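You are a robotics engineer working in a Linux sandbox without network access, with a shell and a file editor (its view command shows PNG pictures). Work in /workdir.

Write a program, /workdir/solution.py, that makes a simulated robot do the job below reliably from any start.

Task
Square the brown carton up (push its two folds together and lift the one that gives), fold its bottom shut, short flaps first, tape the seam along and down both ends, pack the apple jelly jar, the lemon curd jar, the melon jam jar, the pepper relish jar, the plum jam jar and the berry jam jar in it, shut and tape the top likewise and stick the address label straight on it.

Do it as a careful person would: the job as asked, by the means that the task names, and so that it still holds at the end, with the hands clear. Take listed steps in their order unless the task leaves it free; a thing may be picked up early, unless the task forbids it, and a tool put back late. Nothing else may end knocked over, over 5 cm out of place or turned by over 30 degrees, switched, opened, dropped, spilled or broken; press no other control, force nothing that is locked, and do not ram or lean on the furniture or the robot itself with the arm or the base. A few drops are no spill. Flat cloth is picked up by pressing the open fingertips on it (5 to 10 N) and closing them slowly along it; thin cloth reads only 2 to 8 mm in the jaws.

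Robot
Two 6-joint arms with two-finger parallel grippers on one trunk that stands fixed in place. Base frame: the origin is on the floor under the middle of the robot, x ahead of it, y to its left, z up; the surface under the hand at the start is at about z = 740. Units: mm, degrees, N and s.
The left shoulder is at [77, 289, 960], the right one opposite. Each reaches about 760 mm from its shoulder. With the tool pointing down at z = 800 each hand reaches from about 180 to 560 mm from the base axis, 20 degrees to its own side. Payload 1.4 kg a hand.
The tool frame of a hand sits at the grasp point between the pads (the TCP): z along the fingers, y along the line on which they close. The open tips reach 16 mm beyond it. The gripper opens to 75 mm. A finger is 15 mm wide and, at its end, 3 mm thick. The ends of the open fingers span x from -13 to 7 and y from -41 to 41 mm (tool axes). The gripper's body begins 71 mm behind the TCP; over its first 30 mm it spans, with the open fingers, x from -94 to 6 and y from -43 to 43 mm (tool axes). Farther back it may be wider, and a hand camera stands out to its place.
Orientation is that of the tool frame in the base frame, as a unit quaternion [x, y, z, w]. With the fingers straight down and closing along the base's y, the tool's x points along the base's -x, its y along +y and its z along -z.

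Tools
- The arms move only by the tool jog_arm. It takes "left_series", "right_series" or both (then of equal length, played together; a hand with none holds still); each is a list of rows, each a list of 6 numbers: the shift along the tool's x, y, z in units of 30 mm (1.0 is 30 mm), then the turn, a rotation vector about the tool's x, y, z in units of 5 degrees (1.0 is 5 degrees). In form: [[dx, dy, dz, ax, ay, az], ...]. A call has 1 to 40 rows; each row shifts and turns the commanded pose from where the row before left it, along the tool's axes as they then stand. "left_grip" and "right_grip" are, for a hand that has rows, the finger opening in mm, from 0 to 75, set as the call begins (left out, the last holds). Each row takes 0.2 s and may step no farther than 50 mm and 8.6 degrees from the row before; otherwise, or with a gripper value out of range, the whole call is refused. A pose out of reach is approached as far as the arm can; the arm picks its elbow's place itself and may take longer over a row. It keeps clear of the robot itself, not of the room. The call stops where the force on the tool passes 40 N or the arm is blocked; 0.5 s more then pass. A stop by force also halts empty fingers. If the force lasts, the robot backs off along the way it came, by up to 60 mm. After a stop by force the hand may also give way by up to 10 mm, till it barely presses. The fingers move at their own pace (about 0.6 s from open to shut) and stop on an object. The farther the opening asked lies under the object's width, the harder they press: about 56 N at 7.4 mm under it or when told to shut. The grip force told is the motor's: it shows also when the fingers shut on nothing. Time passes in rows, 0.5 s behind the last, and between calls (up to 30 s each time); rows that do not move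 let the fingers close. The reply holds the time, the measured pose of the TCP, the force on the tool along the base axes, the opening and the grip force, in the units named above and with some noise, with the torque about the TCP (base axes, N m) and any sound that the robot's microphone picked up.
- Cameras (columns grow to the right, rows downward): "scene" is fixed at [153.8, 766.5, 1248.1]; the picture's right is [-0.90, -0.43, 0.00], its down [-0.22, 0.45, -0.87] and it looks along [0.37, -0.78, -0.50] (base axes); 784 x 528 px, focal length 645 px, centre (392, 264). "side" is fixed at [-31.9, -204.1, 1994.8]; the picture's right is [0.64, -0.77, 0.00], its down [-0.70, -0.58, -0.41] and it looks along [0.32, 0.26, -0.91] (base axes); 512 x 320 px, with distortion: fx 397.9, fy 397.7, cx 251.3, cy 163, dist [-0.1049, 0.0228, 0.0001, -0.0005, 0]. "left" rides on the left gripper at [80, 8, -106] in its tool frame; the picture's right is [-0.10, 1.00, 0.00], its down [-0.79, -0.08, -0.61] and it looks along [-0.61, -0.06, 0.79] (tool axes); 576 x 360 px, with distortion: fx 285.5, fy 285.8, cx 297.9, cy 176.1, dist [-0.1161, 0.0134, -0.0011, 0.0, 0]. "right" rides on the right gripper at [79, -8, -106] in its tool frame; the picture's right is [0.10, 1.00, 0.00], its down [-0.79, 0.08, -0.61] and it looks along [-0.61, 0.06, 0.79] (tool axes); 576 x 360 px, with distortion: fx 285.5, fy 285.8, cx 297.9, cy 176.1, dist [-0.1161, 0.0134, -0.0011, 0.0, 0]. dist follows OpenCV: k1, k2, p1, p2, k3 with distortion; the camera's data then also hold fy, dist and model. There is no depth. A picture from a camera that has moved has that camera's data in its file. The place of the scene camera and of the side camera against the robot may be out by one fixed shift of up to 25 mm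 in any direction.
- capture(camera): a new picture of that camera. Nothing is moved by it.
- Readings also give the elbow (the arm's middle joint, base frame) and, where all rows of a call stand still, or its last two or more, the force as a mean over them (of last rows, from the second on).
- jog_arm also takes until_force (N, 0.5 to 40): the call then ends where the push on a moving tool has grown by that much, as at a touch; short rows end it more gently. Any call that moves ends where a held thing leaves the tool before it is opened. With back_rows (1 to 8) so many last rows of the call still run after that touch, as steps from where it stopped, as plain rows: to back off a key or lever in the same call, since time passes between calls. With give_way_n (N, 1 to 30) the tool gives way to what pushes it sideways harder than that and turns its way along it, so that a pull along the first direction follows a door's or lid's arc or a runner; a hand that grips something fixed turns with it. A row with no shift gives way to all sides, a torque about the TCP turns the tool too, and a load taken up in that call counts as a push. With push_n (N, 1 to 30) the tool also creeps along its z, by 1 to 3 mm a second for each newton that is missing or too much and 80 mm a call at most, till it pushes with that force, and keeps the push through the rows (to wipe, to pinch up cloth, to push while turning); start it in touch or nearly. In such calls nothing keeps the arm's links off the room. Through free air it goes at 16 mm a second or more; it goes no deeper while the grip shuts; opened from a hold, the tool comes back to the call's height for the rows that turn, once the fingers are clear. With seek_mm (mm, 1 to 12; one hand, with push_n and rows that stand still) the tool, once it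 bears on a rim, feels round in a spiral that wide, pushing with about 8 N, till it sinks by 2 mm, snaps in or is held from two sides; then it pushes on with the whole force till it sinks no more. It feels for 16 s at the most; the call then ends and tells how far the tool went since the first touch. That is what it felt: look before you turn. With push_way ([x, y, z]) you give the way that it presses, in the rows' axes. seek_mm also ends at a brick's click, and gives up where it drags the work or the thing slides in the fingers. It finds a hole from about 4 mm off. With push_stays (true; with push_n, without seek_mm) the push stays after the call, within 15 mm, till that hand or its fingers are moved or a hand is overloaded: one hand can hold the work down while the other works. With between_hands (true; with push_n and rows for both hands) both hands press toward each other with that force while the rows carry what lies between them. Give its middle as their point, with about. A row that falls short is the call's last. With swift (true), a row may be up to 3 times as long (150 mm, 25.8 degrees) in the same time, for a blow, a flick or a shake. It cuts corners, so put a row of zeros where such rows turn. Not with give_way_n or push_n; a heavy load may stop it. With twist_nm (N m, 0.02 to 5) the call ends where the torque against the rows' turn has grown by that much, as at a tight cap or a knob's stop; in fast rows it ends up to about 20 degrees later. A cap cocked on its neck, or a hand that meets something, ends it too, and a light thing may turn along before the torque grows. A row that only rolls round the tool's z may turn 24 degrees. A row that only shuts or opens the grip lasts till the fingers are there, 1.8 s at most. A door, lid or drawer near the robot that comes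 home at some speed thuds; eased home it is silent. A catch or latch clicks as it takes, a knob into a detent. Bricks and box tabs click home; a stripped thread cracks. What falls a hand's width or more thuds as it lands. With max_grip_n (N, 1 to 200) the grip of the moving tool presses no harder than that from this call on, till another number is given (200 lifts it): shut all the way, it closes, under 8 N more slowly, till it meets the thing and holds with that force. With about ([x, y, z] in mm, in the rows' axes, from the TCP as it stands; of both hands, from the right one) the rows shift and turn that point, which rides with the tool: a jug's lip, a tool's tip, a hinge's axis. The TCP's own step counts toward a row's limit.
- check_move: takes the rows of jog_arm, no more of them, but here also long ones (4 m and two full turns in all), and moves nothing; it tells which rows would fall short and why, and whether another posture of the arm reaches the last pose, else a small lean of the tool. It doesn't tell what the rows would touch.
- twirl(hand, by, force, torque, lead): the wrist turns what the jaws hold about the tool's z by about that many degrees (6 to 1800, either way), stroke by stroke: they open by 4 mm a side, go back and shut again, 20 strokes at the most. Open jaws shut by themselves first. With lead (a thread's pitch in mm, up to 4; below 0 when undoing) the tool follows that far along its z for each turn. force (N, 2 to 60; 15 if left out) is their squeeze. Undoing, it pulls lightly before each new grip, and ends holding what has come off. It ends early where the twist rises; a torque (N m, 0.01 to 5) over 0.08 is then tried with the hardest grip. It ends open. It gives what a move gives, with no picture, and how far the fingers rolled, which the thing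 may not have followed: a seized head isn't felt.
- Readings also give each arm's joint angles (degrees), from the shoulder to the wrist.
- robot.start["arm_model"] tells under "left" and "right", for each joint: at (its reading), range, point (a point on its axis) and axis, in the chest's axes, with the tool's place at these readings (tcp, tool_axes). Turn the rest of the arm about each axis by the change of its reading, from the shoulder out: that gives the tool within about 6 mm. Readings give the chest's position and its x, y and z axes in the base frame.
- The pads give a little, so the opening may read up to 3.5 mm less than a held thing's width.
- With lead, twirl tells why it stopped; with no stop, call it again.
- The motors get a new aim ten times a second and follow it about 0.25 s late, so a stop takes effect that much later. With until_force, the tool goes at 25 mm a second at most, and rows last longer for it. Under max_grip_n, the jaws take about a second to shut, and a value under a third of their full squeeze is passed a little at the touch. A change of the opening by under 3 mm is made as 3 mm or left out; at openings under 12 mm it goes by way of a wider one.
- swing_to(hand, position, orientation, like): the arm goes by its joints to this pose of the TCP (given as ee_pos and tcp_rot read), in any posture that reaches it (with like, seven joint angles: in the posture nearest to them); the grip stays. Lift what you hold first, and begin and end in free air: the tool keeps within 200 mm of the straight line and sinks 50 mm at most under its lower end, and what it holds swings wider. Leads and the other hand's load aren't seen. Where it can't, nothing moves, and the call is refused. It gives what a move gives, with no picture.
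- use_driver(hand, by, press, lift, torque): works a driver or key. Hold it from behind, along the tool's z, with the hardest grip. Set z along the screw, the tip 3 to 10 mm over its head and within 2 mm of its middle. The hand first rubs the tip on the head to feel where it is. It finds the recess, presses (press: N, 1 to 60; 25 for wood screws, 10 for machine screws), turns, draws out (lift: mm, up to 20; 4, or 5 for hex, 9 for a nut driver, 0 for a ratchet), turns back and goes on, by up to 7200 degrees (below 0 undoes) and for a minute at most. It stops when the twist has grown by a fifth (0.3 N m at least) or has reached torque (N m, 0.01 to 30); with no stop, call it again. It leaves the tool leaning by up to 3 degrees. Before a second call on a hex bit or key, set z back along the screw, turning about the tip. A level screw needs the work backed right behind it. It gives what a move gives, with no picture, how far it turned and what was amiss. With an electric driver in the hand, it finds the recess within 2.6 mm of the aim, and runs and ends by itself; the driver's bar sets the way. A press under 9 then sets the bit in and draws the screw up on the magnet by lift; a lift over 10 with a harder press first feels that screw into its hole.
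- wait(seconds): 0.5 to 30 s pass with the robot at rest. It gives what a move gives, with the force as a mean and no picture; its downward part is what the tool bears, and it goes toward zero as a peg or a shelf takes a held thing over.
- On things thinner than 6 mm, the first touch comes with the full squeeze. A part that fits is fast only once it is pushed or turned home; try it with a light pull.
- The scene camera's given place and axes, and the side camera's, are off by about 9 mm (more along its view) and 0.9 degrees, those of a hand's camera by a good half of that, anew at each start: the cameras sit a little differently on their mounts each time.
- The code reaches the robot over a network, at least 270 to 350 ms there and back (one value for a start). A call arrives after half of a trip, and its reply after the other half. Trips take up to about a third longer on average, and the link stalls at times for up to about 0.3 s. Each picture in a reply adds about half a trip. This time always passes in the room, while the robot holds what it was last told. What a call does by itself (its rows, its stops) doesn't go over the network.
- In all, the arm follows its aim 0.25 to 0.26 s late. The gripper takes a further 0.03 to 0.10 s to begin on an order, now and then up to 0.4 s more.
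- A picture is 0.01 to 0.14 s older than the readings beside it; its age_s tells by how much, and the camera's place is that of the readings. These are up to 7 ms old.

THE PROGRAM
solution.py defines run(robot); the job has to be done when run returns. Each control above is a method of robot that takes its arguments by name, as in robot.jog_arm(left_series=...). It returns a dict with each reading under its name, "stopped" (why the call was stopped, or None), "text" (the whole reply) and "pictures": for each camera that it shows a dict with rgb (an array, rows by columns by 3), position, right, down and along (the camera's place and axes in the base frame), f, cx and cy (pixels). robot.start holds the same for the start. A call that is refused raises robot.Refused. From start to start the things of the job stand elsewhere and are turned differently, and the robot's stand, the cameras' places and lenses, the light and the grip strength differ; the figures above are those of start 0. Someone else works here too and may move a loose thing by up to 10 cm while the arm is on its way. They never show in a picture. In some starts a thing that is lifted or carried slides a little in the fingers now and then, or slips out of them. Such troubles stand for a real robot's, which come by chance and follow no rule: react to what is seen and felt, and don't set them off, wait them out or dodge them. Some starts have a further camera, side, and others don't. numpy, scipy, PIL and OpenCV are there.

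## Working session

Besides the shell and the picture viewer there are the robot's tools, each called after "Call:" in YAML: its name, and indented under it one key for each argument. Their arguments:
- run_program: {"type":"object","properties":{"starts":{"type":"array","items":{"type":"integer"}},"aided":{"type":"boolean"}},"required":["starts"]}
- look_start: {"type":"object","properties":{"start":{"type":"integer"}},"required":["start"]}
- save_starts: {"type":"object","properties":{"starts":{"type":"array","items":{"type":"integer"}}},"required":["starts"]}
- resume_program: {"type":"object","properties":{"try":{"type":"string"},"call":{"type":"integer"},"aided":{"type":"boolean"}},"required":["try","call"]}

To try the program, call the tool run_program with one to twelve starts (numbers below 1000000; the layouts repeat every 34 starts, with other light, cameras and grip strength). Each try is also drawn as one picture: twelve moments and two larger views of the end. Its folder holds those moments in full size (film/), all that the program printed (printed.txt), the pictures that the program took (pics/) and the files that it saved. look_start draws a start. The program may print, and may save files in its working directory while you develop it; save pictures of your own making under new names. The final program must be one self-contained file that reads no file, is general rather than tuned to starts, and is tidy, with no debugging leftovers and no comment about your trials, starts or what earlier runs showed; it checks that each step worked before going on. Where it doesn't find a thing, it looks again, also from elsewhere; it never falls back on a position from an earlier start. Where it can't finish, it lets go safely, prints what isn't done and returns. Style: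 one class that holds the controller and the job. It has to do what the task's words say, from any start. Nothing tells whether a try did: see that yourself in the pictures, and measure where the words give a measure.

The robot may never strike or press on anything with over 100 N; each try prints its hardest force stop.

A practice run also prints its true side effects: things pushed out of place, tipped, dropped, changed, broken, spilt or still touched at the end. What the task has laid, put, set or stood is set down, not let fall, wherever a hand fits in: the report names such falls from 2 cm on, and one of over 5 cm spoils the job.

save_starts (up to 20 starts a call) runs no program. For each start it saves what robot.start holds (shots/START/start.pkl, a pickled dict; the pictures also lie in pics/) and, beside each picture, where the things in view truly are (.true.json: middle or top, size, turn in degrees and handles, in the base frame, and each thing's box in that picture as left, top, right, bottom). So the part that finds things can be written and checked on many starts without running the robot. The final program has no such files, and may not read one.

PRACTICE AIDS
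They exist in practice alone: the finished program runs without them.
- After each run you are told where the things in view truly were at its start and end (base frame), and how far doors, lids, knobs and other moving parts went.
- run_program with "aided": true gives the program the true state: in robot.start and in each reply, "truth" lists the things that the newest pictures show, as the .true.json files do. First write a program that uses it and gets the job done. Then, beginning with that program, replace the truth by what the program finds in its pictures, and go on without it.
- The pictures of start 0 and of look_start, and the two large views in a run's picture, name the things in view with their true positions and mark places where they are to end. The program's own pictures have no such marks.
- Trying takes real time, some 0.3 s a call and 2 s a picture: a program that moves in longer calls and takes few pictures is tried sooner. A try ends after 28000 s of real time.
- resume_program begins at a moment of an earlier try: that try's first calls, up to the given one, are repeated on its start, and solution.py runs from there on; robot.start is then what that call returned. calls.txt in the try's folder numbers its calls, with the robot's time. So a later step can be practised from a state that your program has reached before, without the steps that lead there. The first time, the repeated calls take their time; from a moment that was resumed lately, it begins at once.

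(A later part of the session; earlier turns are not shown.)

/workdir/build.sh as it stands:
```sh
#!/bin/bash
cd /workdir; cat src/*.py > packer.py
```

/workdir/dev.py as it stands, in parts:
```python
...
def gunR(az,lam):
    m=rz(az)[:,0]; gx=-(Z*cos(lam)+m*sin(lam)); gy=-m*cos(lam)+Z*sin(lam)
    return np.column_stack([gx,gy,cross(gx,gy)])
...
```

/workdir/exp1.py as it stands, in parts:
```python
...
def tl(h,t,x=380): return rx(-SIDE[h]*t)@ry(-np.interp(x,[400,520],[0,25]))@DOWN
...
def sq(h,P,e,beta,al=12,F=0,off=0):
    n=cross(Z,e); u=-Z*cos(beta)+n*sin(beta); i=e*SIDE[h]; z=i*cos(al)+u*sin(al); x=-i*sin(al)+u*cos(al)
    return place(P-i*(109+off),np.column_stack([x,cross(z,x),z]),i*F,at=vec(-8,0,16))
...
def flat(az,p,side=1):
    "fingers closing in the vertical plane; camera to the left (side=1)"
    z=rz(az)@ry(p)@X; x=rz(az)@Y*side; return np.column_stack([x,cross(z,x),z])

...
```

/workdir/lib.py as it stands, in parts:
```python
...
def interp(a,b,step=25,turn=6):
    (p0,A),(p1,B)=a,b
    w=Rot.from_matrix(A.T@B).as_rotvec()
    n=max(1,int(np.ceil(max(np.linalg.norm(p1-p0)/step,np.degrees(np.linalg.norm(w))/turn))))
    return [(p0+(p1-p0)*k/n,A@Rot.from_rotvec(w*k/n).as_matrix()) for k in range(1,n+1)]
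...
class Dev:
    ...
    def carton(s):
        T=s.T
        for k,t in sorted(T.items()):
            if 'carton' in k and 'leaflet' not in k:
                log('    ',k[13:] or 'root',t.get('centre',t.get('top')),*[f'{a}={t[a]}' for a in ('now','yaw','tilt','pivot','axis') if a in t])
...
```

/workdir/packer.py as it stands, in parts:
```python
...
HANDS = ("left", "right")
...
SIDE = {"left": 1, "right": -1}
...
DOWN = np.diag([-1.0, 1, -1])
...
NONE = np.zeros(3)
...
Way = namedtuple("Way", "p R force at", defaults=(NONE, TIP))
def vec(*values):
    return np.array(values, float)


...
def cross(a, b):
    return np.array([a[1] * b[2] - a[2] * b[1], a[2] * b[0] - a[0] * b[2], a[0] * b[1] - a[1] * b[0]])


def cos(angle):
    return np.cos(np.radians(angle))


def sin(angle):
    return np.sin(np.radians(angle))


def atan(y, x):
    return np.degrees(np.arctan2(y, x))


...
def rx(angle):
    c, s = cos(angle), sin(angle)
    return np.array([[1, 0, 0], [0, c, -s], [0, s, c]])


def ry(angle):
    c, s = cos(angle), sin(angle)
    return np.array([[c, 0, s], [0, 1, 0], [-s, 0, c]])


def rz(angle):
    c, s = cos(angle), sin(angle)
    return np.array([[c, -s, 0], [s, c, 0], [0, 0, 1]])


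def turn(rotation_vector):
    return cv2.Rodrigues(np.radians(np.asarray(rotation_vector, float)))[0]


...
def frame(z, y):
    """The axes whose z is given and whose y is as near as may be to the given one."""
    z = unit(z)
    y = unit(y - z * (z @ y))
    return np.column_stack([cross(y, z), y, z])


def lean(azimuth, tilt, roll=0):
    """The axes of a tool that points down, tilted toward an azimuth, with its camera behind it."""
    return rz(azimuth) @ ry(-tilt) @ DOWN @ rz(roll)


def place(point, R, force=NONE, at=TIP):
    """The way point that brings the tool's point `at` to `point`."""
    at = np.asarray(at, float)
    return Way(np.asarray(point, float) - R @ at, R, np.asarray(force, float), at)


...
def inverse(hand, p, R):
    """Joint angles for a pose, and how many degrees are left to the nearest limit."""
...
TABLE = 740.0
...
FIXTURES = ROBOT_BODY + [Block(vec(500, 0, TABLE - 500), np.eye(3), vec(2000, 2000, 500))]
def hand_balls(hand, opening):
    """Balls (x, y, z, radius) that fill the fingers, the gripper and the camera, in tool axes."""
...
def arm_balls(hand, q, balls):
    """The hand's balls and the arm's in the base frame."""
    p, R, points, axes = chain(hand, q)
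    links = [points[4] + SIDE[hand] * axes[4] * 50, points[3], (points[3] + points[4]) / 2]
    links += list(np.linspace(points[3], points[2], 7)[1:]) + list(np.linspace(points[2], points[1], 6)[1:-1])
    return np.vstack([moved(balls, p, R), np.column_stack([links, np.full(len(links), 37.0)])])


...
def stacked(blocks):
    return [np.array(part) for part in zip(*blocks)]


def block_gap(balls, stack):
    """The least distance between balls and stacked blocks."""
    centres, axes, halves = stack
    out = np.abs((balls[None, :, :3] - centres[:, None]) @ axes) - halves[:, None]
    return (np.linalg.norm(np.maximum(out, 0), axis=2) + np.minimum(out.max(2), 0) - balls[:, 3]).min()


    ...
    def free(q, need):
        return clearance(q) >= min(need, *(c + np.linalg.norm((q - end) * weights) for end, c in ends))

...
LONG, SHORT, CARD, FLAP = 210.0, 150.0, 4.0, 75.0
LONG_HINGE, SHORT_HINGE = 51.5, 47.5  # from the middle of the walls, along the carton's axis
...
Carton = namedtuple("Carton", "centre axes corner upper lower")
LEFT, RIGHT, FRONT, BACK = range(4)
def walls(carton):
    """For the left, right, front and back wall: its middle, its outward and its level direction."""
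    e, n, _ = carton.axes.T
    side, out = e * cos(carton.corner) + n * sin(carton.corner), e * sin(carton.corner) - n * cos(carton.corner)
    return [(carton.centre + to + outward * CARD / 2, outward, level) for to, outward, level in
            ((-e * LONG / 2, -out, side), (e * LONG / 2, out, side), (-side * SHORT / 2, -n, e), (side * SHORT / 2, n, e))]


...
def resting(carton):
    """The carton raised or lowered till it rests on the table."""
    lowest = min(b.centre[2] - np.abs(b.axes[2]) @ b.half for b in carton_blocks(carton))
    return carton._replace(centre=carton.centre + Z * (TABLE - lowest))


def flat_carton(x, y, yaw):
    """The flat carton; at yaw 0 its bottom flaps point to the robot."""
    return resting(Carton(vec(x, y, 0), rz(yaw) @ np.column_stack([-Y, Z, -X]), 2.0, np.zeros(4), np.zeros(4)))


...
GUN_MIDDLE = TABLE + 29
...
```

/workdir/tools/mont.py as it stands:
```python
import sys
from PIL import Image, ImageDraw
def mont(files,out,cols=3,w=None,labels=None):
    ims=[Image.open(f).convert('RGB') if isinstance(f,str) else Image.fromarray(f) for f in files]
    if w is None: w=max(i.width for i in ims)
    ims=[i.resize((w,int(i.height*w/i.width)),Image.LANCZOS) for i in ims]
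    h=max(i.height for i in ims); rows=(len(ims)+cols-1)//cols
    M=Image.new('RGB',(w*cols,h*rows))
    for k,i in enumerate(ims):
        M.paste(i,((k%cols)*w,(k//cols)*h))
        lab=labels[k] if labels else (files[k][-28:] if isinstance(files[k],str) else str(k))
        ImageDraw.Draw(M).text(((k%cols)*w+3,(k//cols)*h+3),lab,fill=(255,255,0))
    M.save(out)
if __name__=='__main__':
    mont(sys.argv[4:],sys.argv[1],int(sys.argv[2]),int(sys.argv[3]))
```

View /workdir/tmp/m.png

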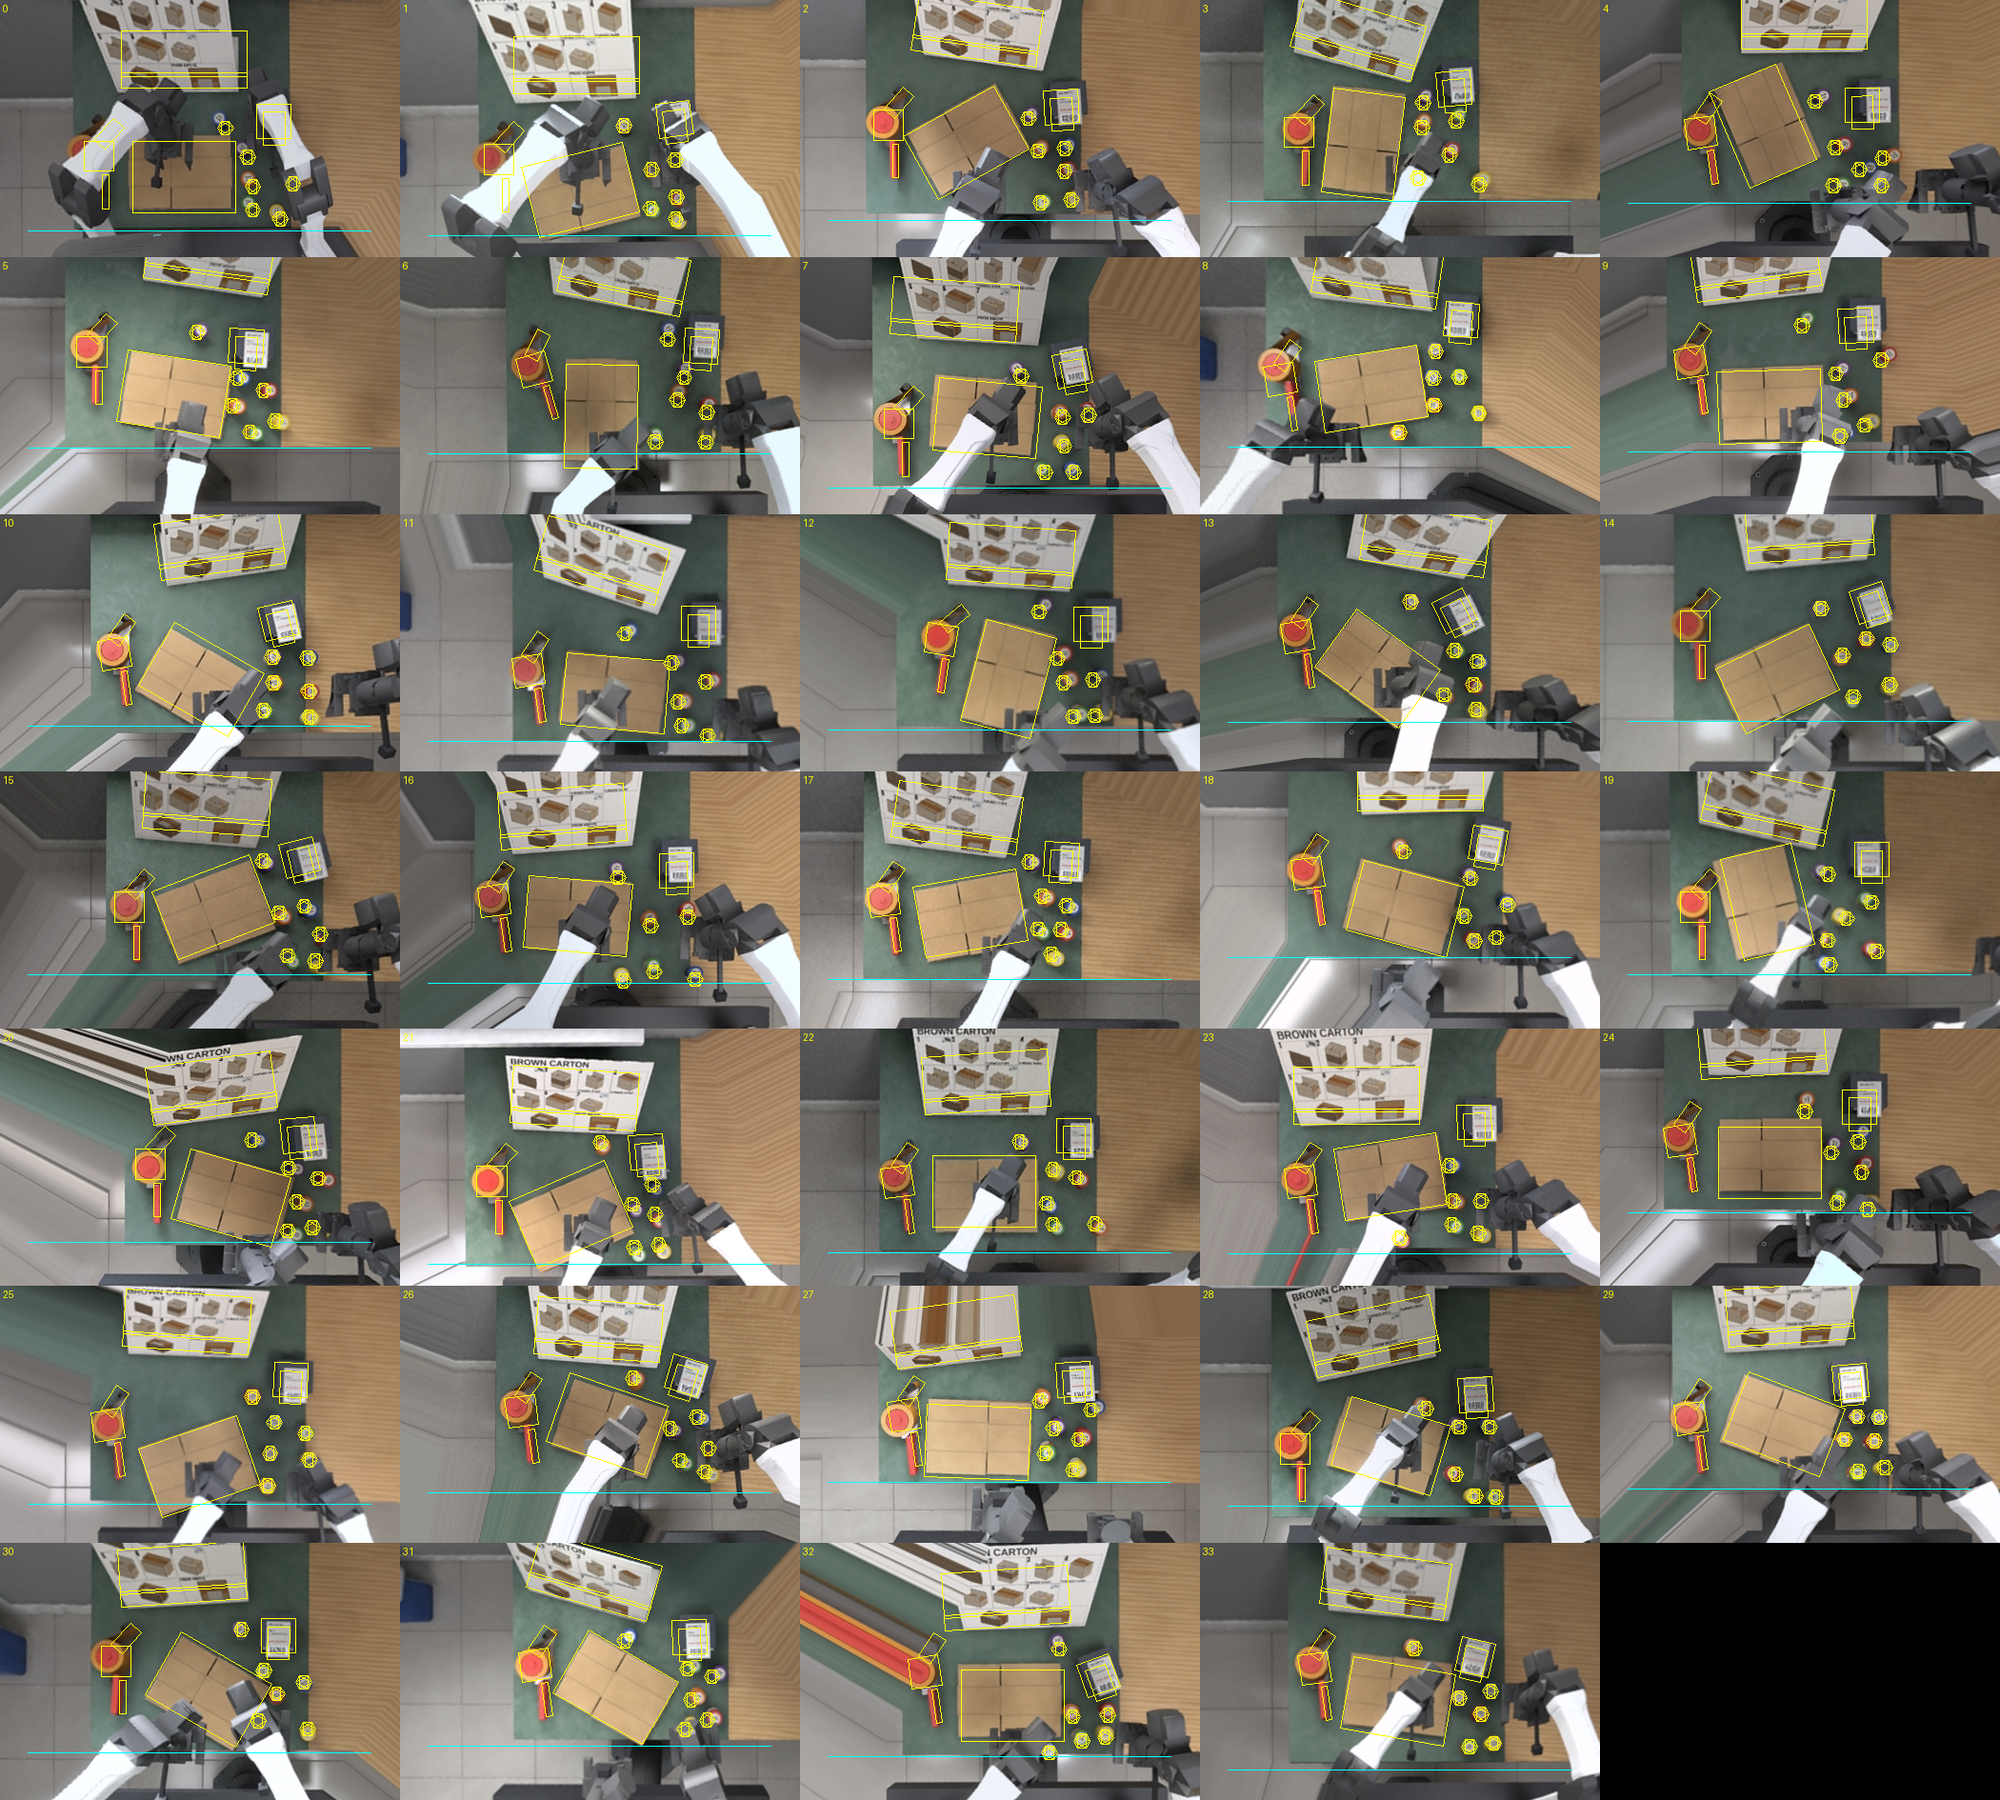

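```bash
cd /workdir
cat > src/39_poses.py <<'E'


# ---------------------------------------------------------------- how the hands meet the things

PAD = vec(-3, 0, 0)
NIP = vec(-3, 0, 8)
KNUCKLE = vec(-3, 0, 13)
ROLLER = vec(141.5, -50.5, GUN_MIDDLE)
# The hand on the gun's handle, in the gun's axes: as it can be taken where it lies, and as it is used.
GUN_CARRY = Way(vec(-70, -17, GUN_MIDDLE - 4), DOWN)
GUN_USE = Way(vec(-65, -17, GUN_MIDDLE - 8), ry(-15) @ DOWN @ rz(180))
GUN_BALLS = vec([-135, -17, 0, 22], [-45, -17, 0, 22], [105, -25, 0, 28], [141, -50, -14, 15], [141, -50, 14, 15],
                *[(33 + 30 * cos(a), 8 + 30 * sin(a), 0, 29) for a in range(0, 360, 60)]) + (0, 0, GUN_MIDDLE, 0)
# Where the jars go: along the carton, the TCP's place across it, the hand's tilt along and across it,
# and the height at which the jar is held.
Slot = namedtuple("Slot", "along across tilt side hold")
SLOTS = [Slot(along, across, tilt, side, hold) for along, tilt, hold in ((-73, 40, 772), (68, 3, 780), (-5, 0, 778))
         for across, side in ((-23, -13), (28, 18))]


def raised(way, by):
    return way._replace(p=way.p + Z * by, force=NONE)


def backed(way, by):
    return way._replace(p=way.p - way.R[:, 2] * by, force=NONE)


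def heading(carton):
    """The azimuth of the direction across the carton's length."""
    return atan(carton.axes[0, 0], -carton.axes[1, 0])


def within(carton, along, across, up):
    return carton.centre + carton.axes @ vec(along, across, up)


def aimed(azimuth, tilt, x):
    """The axes of a tool that is tilted toward an azimuth, with its x as near as may be to a direction."""
    z = lean(azimuth, tilt)[:, 2]
    return frame(z, cross(z, x))


def sheared(carton, corner):
    """The carton with another corner angle and its front wall where it was."""
    shift = vec(cos(corner) - cos(carton.corner), sin(corner) - sin(carton.corner), 0) * SHORT / 2
    return carton._replace(centre=within(carton, *shift), corner=corner)


def folded(carton, flap, fold):
    return carton._replace(upper=np.where(np.arange(4) == flap, fold, carton.upper))


def at_fold(hand, flat, inward, height, tilt=18, force=NONE):
    """Shut fingers beside a fold of the flat carton, some way inward of it."""
    side = SIDE[hand]
    R = rz(flat[2]) @ rx(-side * tilt) @ ry(-np.interp(flat[0], (400, 520), (0, 25))) @ DOWN
    point = vec(*flat[:2], TABLE + height) + rz(flat[2]) @ Y * side * ((LONG + SHORT) / 2 - inward)
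    return place(point, R, rz(flat[2]) @ force)


def on_flap(carton, flap, fold, hand, azimuth, tilt, up=62, along=0, off=0, push=0, extra=NONE):
    """Shut fingertips on the outer face of an upper flap."""
    (middle, out, level), a = walls(carton)[flap], carton.axes[:, 2]
    rising, inward = a * cos(fold) - out * sin(fold), -out * cos(fold) - a * sin(fold)
    hinge = middle + a * (SHORT_HINGE, LONG_HINGE)[flap // 2] + level * along
    R = aimed(heading(carton) - SIDE[hand] * azimuth, tilt, -SIDE[hand] * carton.axes[:, 0] if flap > RIGHT else out)
    return place(hinge + rising * up - inward * (9 + off), R, inward * push + extra, KNUCKLE)


def nip_front(hand, carton):
    """The fingers about the top of the front flap, on the hand's own side."""
    (middle, _, e), (_, n, a) = walls(carton)[FRONT], carton.axes.T
    side = SIDE[hand]
    R = turn(-side * 18 * n) @ frame(-a, side * n)
    return place(middle - e * side * 72 + a * (LONG_HINGE + FLAP - 22), R, at=NIP)


def nip_lying(carton):
    """The right hand's fingers about the flap of the lying carton's upper wall."""
    (middle, _, e), (_, n, a) = walls(carton)[BACK], carton.axes.T
    return place(middle - e * 30 + a * (LONG_HINGE + FLAP - 22), turn(-15 * e) @ rz(30) @ frame(-a, -n), at=NIP)


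def nip_back(carton, fold):
    """The left hand's fingers about the left end of the back flap."""
    e, n, a = carton.axes.T
    rising = a * cos(fold) - n * sin(fold)
    z = e * cos(22) - rising * sin(22)
    return place(within(carton, -90, (SHORT + CARD) / 2, LONG_HINGE) + rising * 50, frame(z, cross(rising, z)), at=NIP)


def on_short_flaps(carton, height, along=0, push=0):
    """The right hand's open fingers, one on each short flap."""
    e, _, a = carton.axes.T
    return place(within(carton, along, -25, SHORT_HINGE + 2 + height), turn(20 * e) @ frame(-a, -e), -a * push)


def on_long_flaps(carton, height, push=0):
    """The right hand's open fingers, one on each long flap."""
    R = lean(heading(carton) + 90, 45)
    return place(within(carton, 85, 0, LONG_HINGE + 2 + height), R, -Z * push)


def on_front_edge(carton, height, force=NONE):
    """The right hand's shut fingers on the shut carton, laid low to leave the seam free."""
    return place(within(carton, -5, -57, LONG_HINGE + 2.5 + height), lean(heading(carton) - 12, 73, -100), force)


def on_gun(gun, grasp):
    return Way(vec(*gun[:2], 0) + rz(gun[2]) @ grasp.p, rz(gun[2]) @ grasp.R)


def rolling(carton, along, up, slope, force=NONE, across=0):
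    """The left hand with the gun's roller at a place of the carton and its nose sloping to the right."""
    e, _, a = carton.axes.T
    nose, keel = e * sin(slope) - a * cos(slope), e * cos(slope) + a * sin(slope)
    R = np.column_stack([nose, keel, cross(nose, keel)]) @ GUN_USE.R
    return place(within(carton, along, across, up), R, carton.axes @ force, GUN_USE.R.T @ (ROLLER - GUN_USE.p))


def clasp(hand, pivot, azimuth, roll, off=0, push=0):
    """Open fingertips against the end wall on the hand's side, rolled about the carton's length."""
    inward, under = rz(azimuth) @ -Y * SIDE[hand], rz(azimuth) @ ry(-roll) @ -Z
    z, x = inward * cos(12) + under * sin(12), under * cos(12) - inward * sin(12)
    return place(pivot - inward * (LONG / 2 + CARD + off), frame(z, cross(z, x)), inward * push, (-8, 0, 16))


def in_carton(carton, along, across, height, tilt, side=0):
    """The right hand with a jar in the open carton."""
    R = turn(-side * carton.axes[:, 0]) @ lean(heading(carton) + 90, tilt)
    return place(vec(*within(carton, along, across, 0)[:2], height), R, at=PAD)


def into_slot(carton, slot):
    """The way down to a jar's slot, with the wrist and the camera clear of the flaps."""
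    entry, tilt = min(slot.along, 30) + 15 * (slot.along < -30), max(slot.tilt, 15)
    return [in_carton(carton, entry, 0, 975, tilt), in_carton(carton, entry, 0, 935, tilt),
            in_carton(carton, slot.along, 0, 850, slot.tilt),
            *(in_carton(carton, slot.along, slot.across, slot.hold + up, slot.tilt, slot.side) for up in (38, 10))]


def level_hand(point, azimuth):
    """The right hand nearly level, with its fingers one above the other."""
    return place(point, lean(azimuth, 57, -90))
E
cat > tmp/t.py <<'E'
import sys; sys.path.insert(0,'/workdir/tools')
from vt import *
import exp1,dev
L,R=HANDS
def box(x,y,yaw=0,corner=90,low=0): return resting(Carton(vec(x,y,0),rz(yaw)@np.column_stack([-Y,X,Z]),corner,np.zeros(4),np.full(4,low)))
C=box(405,20,7); c=C.centre; e,n,a=C.axes.T; print(heading(C))
def same(t,A,B): print(t,np.abs(A-B).max().round(3))
O=turn(n*-15)@frame(-a,n); O=O@rz(180) if O[:,0]@e>0 else O; same('nipL',O,turn(n*3)@nip_front(L,C).R)
O=turn(n*20)@frame(-a,n); O=O@rz(180) if O[:,0]@e<0 else O; same('nipR',O,turn(n*2)@nip_front(R,C).R)
F=flat_carton(490,140,0)._replace(corner=58); e2,n2,a2=F.axes.T; O=turn(-e2*15)@turn(Z*30)@frame(-a2,n2); O=O@rz(180) if O[:,0]@e2<0 else O; same('lying',O,nip_lying(F).R)
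u=a*cos(30)-n*sin(30); z=e*cos(22)-u*sin(22); same('back',frame(z,cross(z,-u)),nip_back(C,30).R)
O=frame(-a*cos(45)-e*sin(45),n); O=O@rz(180) if O[:,0]@e<0 else O; same('strad',O,on_long_flaps(C,0).R)
az=atan(-e[1],-e[0]); same('hold',lean(az-102,73,-100),on_front_edge(C,0).R)
same('gun',dev.gunR(az,20)@GUN_USE.R,rolling(C,0,0,20).R)
for h in HANDS: w=exp1.sq(h,c,e,40,F=3); v=clasp(h,c,7,40,0,3); same('sq',np.r_[w.p,w.R.ravel(),w.force],np.r_[v.p,v.R.ravel(),v.force])
same('flat',exp1.flat(10,33),level_hand(c,10).R); same('tl',exp1.tl(L,18,490),at_fold(L,vec(490,0,0),0,0).R)
E
./build.sh; python3 tmp/t.py
```

```text
7.0
nipL 0.0
nipR 0.0
lying 0.0
back 0.0
strad 0.0
hold 0.0
gun 0.0
sq 0.0
sq 0.0
flat 1.97
tl 0.0
```

```bash
cd /workdir; sed -i 's/lean(azimuth, 57, -90)/lean(azimuth, 57, 90)/' src/39_poses.py; ./build.sh; cat > tmp/scan.py <<'E'
import sys; sys.path.insert(0,'/workdir/tools')
from vt import *
L,R=HANDS
def box(x,y,yaw=0,corner=90,low=0): return resting(Carton(vec(x,y,0),rz(yaw)@np.column_stack([-Y,X,Z]),corner,np.zeros(4),np.full(4,low)))
FX=stacked(FIXTURES)
def room(h,ws,op=0):
    o=[]
    for w in ws:
        q,m=inverse(h,w.p,w.R); b=hand_balls(h,op); o.append(min(m,block_gap(arm_balls(h,q,b)[:-3],FX)/2 if m>0 else 0))
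    return min(o)
P={
'nipL':lambda C:room(L,[nip_front(L,C),raised(nip_front(L,C),45)],40),
'nipR':lambda C:room(R,[nip_front(R,C),raised(nip_front(R,C),45)],40),
'square':lambda C:room(R,[on_flap(sheared(C,58),RIGHT,0,R,52,45,off=30),on_flap(C,RIGHT,0,R,70,45),on_flap(C,RIGHT,60,R,70,32),on_flap(C,RIGHT,120,R,70,25)]),
'left':lambda C:room(L,[on_flap(C,LEFT,0,L,70,45,off=30),on_flap(C,LEFT,60,L,70,28),on_flap(C,LEFT,90,L,72,64,30,15)]),
'both':lambda C:room(R,[on_short_flaps(C,90),on_short_flaps(C,0)],75),
'nipB':lambda C:room(L,[backed(nip_back(C,0),45),nip_back(C,0),nip_back(C,60)],30),
'back':lambda C:room(L,[on_flap(C,BACK,33,L,60,50,58,-15,20),on_flap(C,BACK,90,L,70,22,55,-35)]),
'front':lambda C:room(R,[on_flap(C,FRONT,0,R,60,50,64,20,20),on_flap(C,FRONT,90,R,60,30,55,20)]),
'strad':lambda C:room(R,[on_long_flaps(C,62),on_long_flaps(C,0)],75),
'hold':lambda C:room(R,[on_front_edge(C,60),on_front_edge(C,0)]),
'gunR':lambda C:room(L,[rolling(C,145,100,10),rolling(C,145,10,10),rolling(C,0,100,15)],22),
'gunL':lambda C:room(L,[rolling(C,-130,70,40),rolling(C,-121,8,50),rolling(C,-230,30,30),rolling(C,-260,110,15)],22),
}
Q={**{f'slot{k}':(lambda C,s=s:room(R,into_slot(C,s)[:-1],60)) for k,s in enumerate(SLOTS)},
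'lay':lambda C:room(R,[level_hand(within(C,20,32,140),heading(C)+90),level_hand(within(C,130,32,94),heading(C)+90)]),
'press':lambda C:room(L,[place(within(C,s,32,80),aimed(-70,20,Y)) for s in(-40,38)])}
for low,PP in((0,P),(90,{**P,**Q})):
  print('low',low); print(' '*10,*[f'{k:>6}' for k in PP])
  for x in(350,380,410,440):
    for y in(-120,-60,0,60,120): print(f'{x:4d} {y:5d}',*[f'{f(box(x,y,low=low)):6.0f}' for f in PP.values()])
E
python3 tmp/scan.py
```

```text
low 0
             nipL   nipR square   left   both   nipB   back  front  strad   hold   gunR   gunL
 350  -120     12      8     20     29     19     28     20     31     13     15    -91     18
 350   -60     15     12     38     33     16     22     29     33     25     15    -41     16
 350     0     15     15     43     29     11     18     35     39     35     15      7     15
 350    60     12     15     38     30      0      6     39     39     38     11     21     18
 350   120      8     12     31     11    -33    -15     37     31     35    -17     30     24
 380  -120      8      8     21     25     19     27     15     33     12     17    -93     22
 380   -60     13     12     37     32     16     23     25     36     23     16    -44     19
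 380     0     13     13     39     36      9     20     31     42     33     15      5     19
 380    60     12     13     35     29     -7      3     36     36     35     15     20     21
 380   120      8      8     28     13    -45    -17     36     28     31     -2     29     27
 410  -120      4      8     22     21     19     26      8     36     11     20    -97     26
 410   -60     10     10     36     29     14     22     20     39     21     18    -49     23
 410     0     11     11     36     34      6     20     27     39     30     16     -1     23
 410    60     10     10     31     29    -17     -1     32     33     30     16     19     25
 410   120      8      4     24     14    -58    -23     34     25     27      6     28     31
 440  -120     -6      6     22     16     17     23    -12     40      8     24   -103     31
 440   -60      6      8     35     24     12     22     14     40     18     20    -56     28
 440     0      9      9     32     29      1     17     22     35     26     18    -12     28
 440    60      8      6     27     29    -33     -7     27     29     25     17     16     30
 440   120      6     -6     19     16    -72    -38     31     21     21      8     26     36
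low 90
             nipL   nipR square   left   both   nipB   back  front  strad   hold   gunR   gunL  slot0  slot1  slot2  slot3  slot4  slot5    lay  press
 350  -120     29     25     20     35     36     11     27     14     27     -0    -52      5     24     23     19     19     19     17     16      0
 350   -60     32     29     30     27     33      8     35     18     42     -0      4      1     24     23     19     19     19     11     31     20
 350     0     32     32     28     22     28     10     41     26     47     -0     22      1     24     23     18     15     16     -3     31     29
 350    60     29     32     30     21     21     13     45     36     45     -0     27      5     24     20     13      6      7    -40     33     36
 350   120     25     29     36     11      6     -7     42     36     41     -3     30     12     13      5     -6    -23    -33    -84     36     41
 380  -120     26     25     21     32     36     16     23     17     27      8    -54     10     24     23     17     17     17     11     13    -20
 380   -60     30     28     35     34     33     14     31     21     40      8      1      6     24     23     17     14     16      3     28     14
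 380     0     30     30     33     29     27     16     37     28     43      8     21      6     24     22     14      8     11    -22     31     25
 380    60     28     30     35     29     18     14     42     38     41      8     30      9     19     12      8    -11     -7    -61     33     32
 380   120     25     26     32     13     -8     -5     42     34     38      7     34     16      5    -19    -23    -45    -49   -104     31     37
 410  -120     23     24     22     28     36     21     18     21     27     11    -59     16     24     23     14     11     14      3      9    -38
 410   -60     27     27     36     35     32     19     27     25     37     11     -8     12     24     22     13      7     12    -13     24      6
 410     0     28     28     37     36     24     20     33     32     39     11     19     12     22     14     10     -4      5    -45     31     20
 410    60     27     27     36     29     13     14     38     38     37     11     30     15     13     -6     -4    -31    -25    -83     29     28
 410   120     24     23     29     14    -23     -7     41     31     34     11     37     21    -16    -42    -40    -67    -66   -124     26     33
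 440  -120     18     23     22     24     33     25     10     26     24     19    -67     21     24     19     10      3     10    -14      4    -56
 440   -60     24     25     36     31     28     22     22     29     34     19    -16     18     23     13      9     -5      6    -36     19    -16
 440     0     26     26     37     36     20     20     29     36     35     18     17     18     16      1      2    -25    -11    -69     25     13
 440    60     25     24     32     29      6      9     33     35     33     17     28     21      3    -31    -24    -56    -44   -105     24     22
 440   120     23     18     24     16    -38    -13     36     27     29     14     35     27    -35    -66    -59    -90    -84   -145     19     28
```

```bash
cd /workdir; sed -i 's/R = turn(-side \* carton.axes\[:, 0\])/R = turn(side * carton.axes[:, 0])/' src/39_poses.py; ./build.sh; python3 - <<'E'
s=open('/workdir/tmp/scan.py').read()
s=s.replace("on_short_flaps(C,90)","on_short_flaps(C,80)").replace("rolling(C,145,100,10),","rolling(C,140,90,22),").replace("rolling(C,145,10,10)","rolling(C,138,10,10)")
s=s.replace("for x in(350,380,410,440):","for x,yaw in((380,0),(410,0),(440,0),(410,-15),(410,15)):").replace("(-120,-60,0,60,120)","(-80,-40,0,40)").replace("box(x,y,low=low)","box(x,y,yaw,low=low)")
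open('/workdir/tmp/scan.py','w').write(s)
E
python3 tmp/scan.py
```

```text
low 0
             nipL   nipR square   left   both   nipB   back  front  strad   hold   gunR   gunL
 380   -80     12     11     32     30     20     24     22     34     20     16     -4     19
 380   -40     13     12     42     34     16     22     27     37     27     15     16     18
 380     0     13     13     39     36     12     20     31     42     33     15     25     19
 380    40     12     13     37     35      5     11     35     38     35     15     29     20
 410   -80      9     10     32     26     19     24     17     38     18     18    -11     24
 410   -40     11     11     38     30     15     21     23     40     24     17     14     23
 410     0     11     11     36     34     10     20     27     39     30     16     23     23
 410    40     11     11     33     34     -0      7     31     35     31     16     29     24
 440   -80      4      8     31     22     17     23      9     41     15     21    -19     28
 440   -40      7      9     34     26     12     21     17     39     21     19     11     27
 440     0      9      9     32     29      5     17     22     35     26     18     21     28
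 440    40      9      7     29     32    -14      1     26     32     26     17     27     29
 410   -80      1     15     42     22     13    -22     12     39     36     15     19     37
 410   -40      4     16     41     26      8    -27     19     42     41      7     26     37
 410     0      4     16     39     21      1    -32     23     39     41     -8     31     37
 410    40      4     15     35     12    -13    -39     27     34     39    -29     35     36
 410   -80     12      3     10     29     22     27     20     32     -4     25    -73     18
 410   -40     15      4     19     33     19     22     25     40      1     28    -37     15
 410     0     16      4     27     30     15     19     30     37      6     26      2     14
 410    40     16      4     28     28      8     17     33     34     10     25     17     14
low 90
             nipL   nipR square   left   both   nipB   back  front  strad   hold   gunR   gunL  slot0  slot1  slot2  slot3  slot4  slot5    lay  press
 380   -80     29     27     32     36     36     14     29     19     36      8     15      7     24     23     17     17     16     16     23      9
 380   -40     30     29     34     32     33     14     33     23     43      8     25      6     24     23     16     16     15     15     31     18
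 380     0     30     30     33     29     29     16     37     28     43      8     27      6     24     23     14     14     11     11     31     25
 380    40     29     30     34     28     23     20     40     35     42      8     29      8     22     22     11     11      2      4     32     30
 410   -80     26     26     32     33     35     19     24     23     34     11     13     13     24     23     14     14     13     13     19     -9
 410   -40     28     28     37     37     31     20     29     27     39     11     23     11     24     23     12     12     10     10     29     12
 410     0     28     28     37     36     26     20     33     32     39     11     30     12     22     22     10     10      5      5     31     20
 410    40     28     28     37     34     19     20     36     38     38     11     32     13     17     17      4      4    -19    -13     30     25
 440   -80     23     25     31     29     31     23     19     28     31     19      9     19     24     23      9      9      8      8     14    -29
 440   -40     25     26     37     33     27     21     24     31     35     19     21     18     21     21      7      7      3      3     24     -0
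 440     0     26     26     37     36     21     20     29     36     35     18     28     18     16     16      2      2    -14    -11     25     13
 440    40     26     25     34     34     14     17     32     37     33     17     34     19      9      9    -13    -13    -40    -32     24     20
 410   -80     20     32     27     29     30      3     20     25     47     15     27     31     24     23     19     19     16     16     31     -7
 410   -40     21     33     26     29     26    -10     26     31     48     16     34     31     24     23     17     17     14     14     32     13
 410     0     22     33     27     21     21    -23     30     38     47      6     39     32     24     23     15     15      7      8     34     21
 410    40     21     32     30     12     14    -32     33     40     46    -21     44     34     20     20     10     10    -20    -13     37     26
 410   -80     28     19     10     33     36      8     27     29     12      9    -44      4     22     22      8      8      8      8    -25     -8
 410   -40     32     21     19     28     32      5     32     30     18      9     -5      0     23     23      7      7      6      6    -10     12
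 410     0     33     22     27     24     28      4     36     33     23      9     17     -2     18     18      3      3     -0     -0     -1     20
 410    40     33     21     34     21     22      4     39     37     27      9     21     -2     12     12     -7     -7    -16    -16      6     25
```

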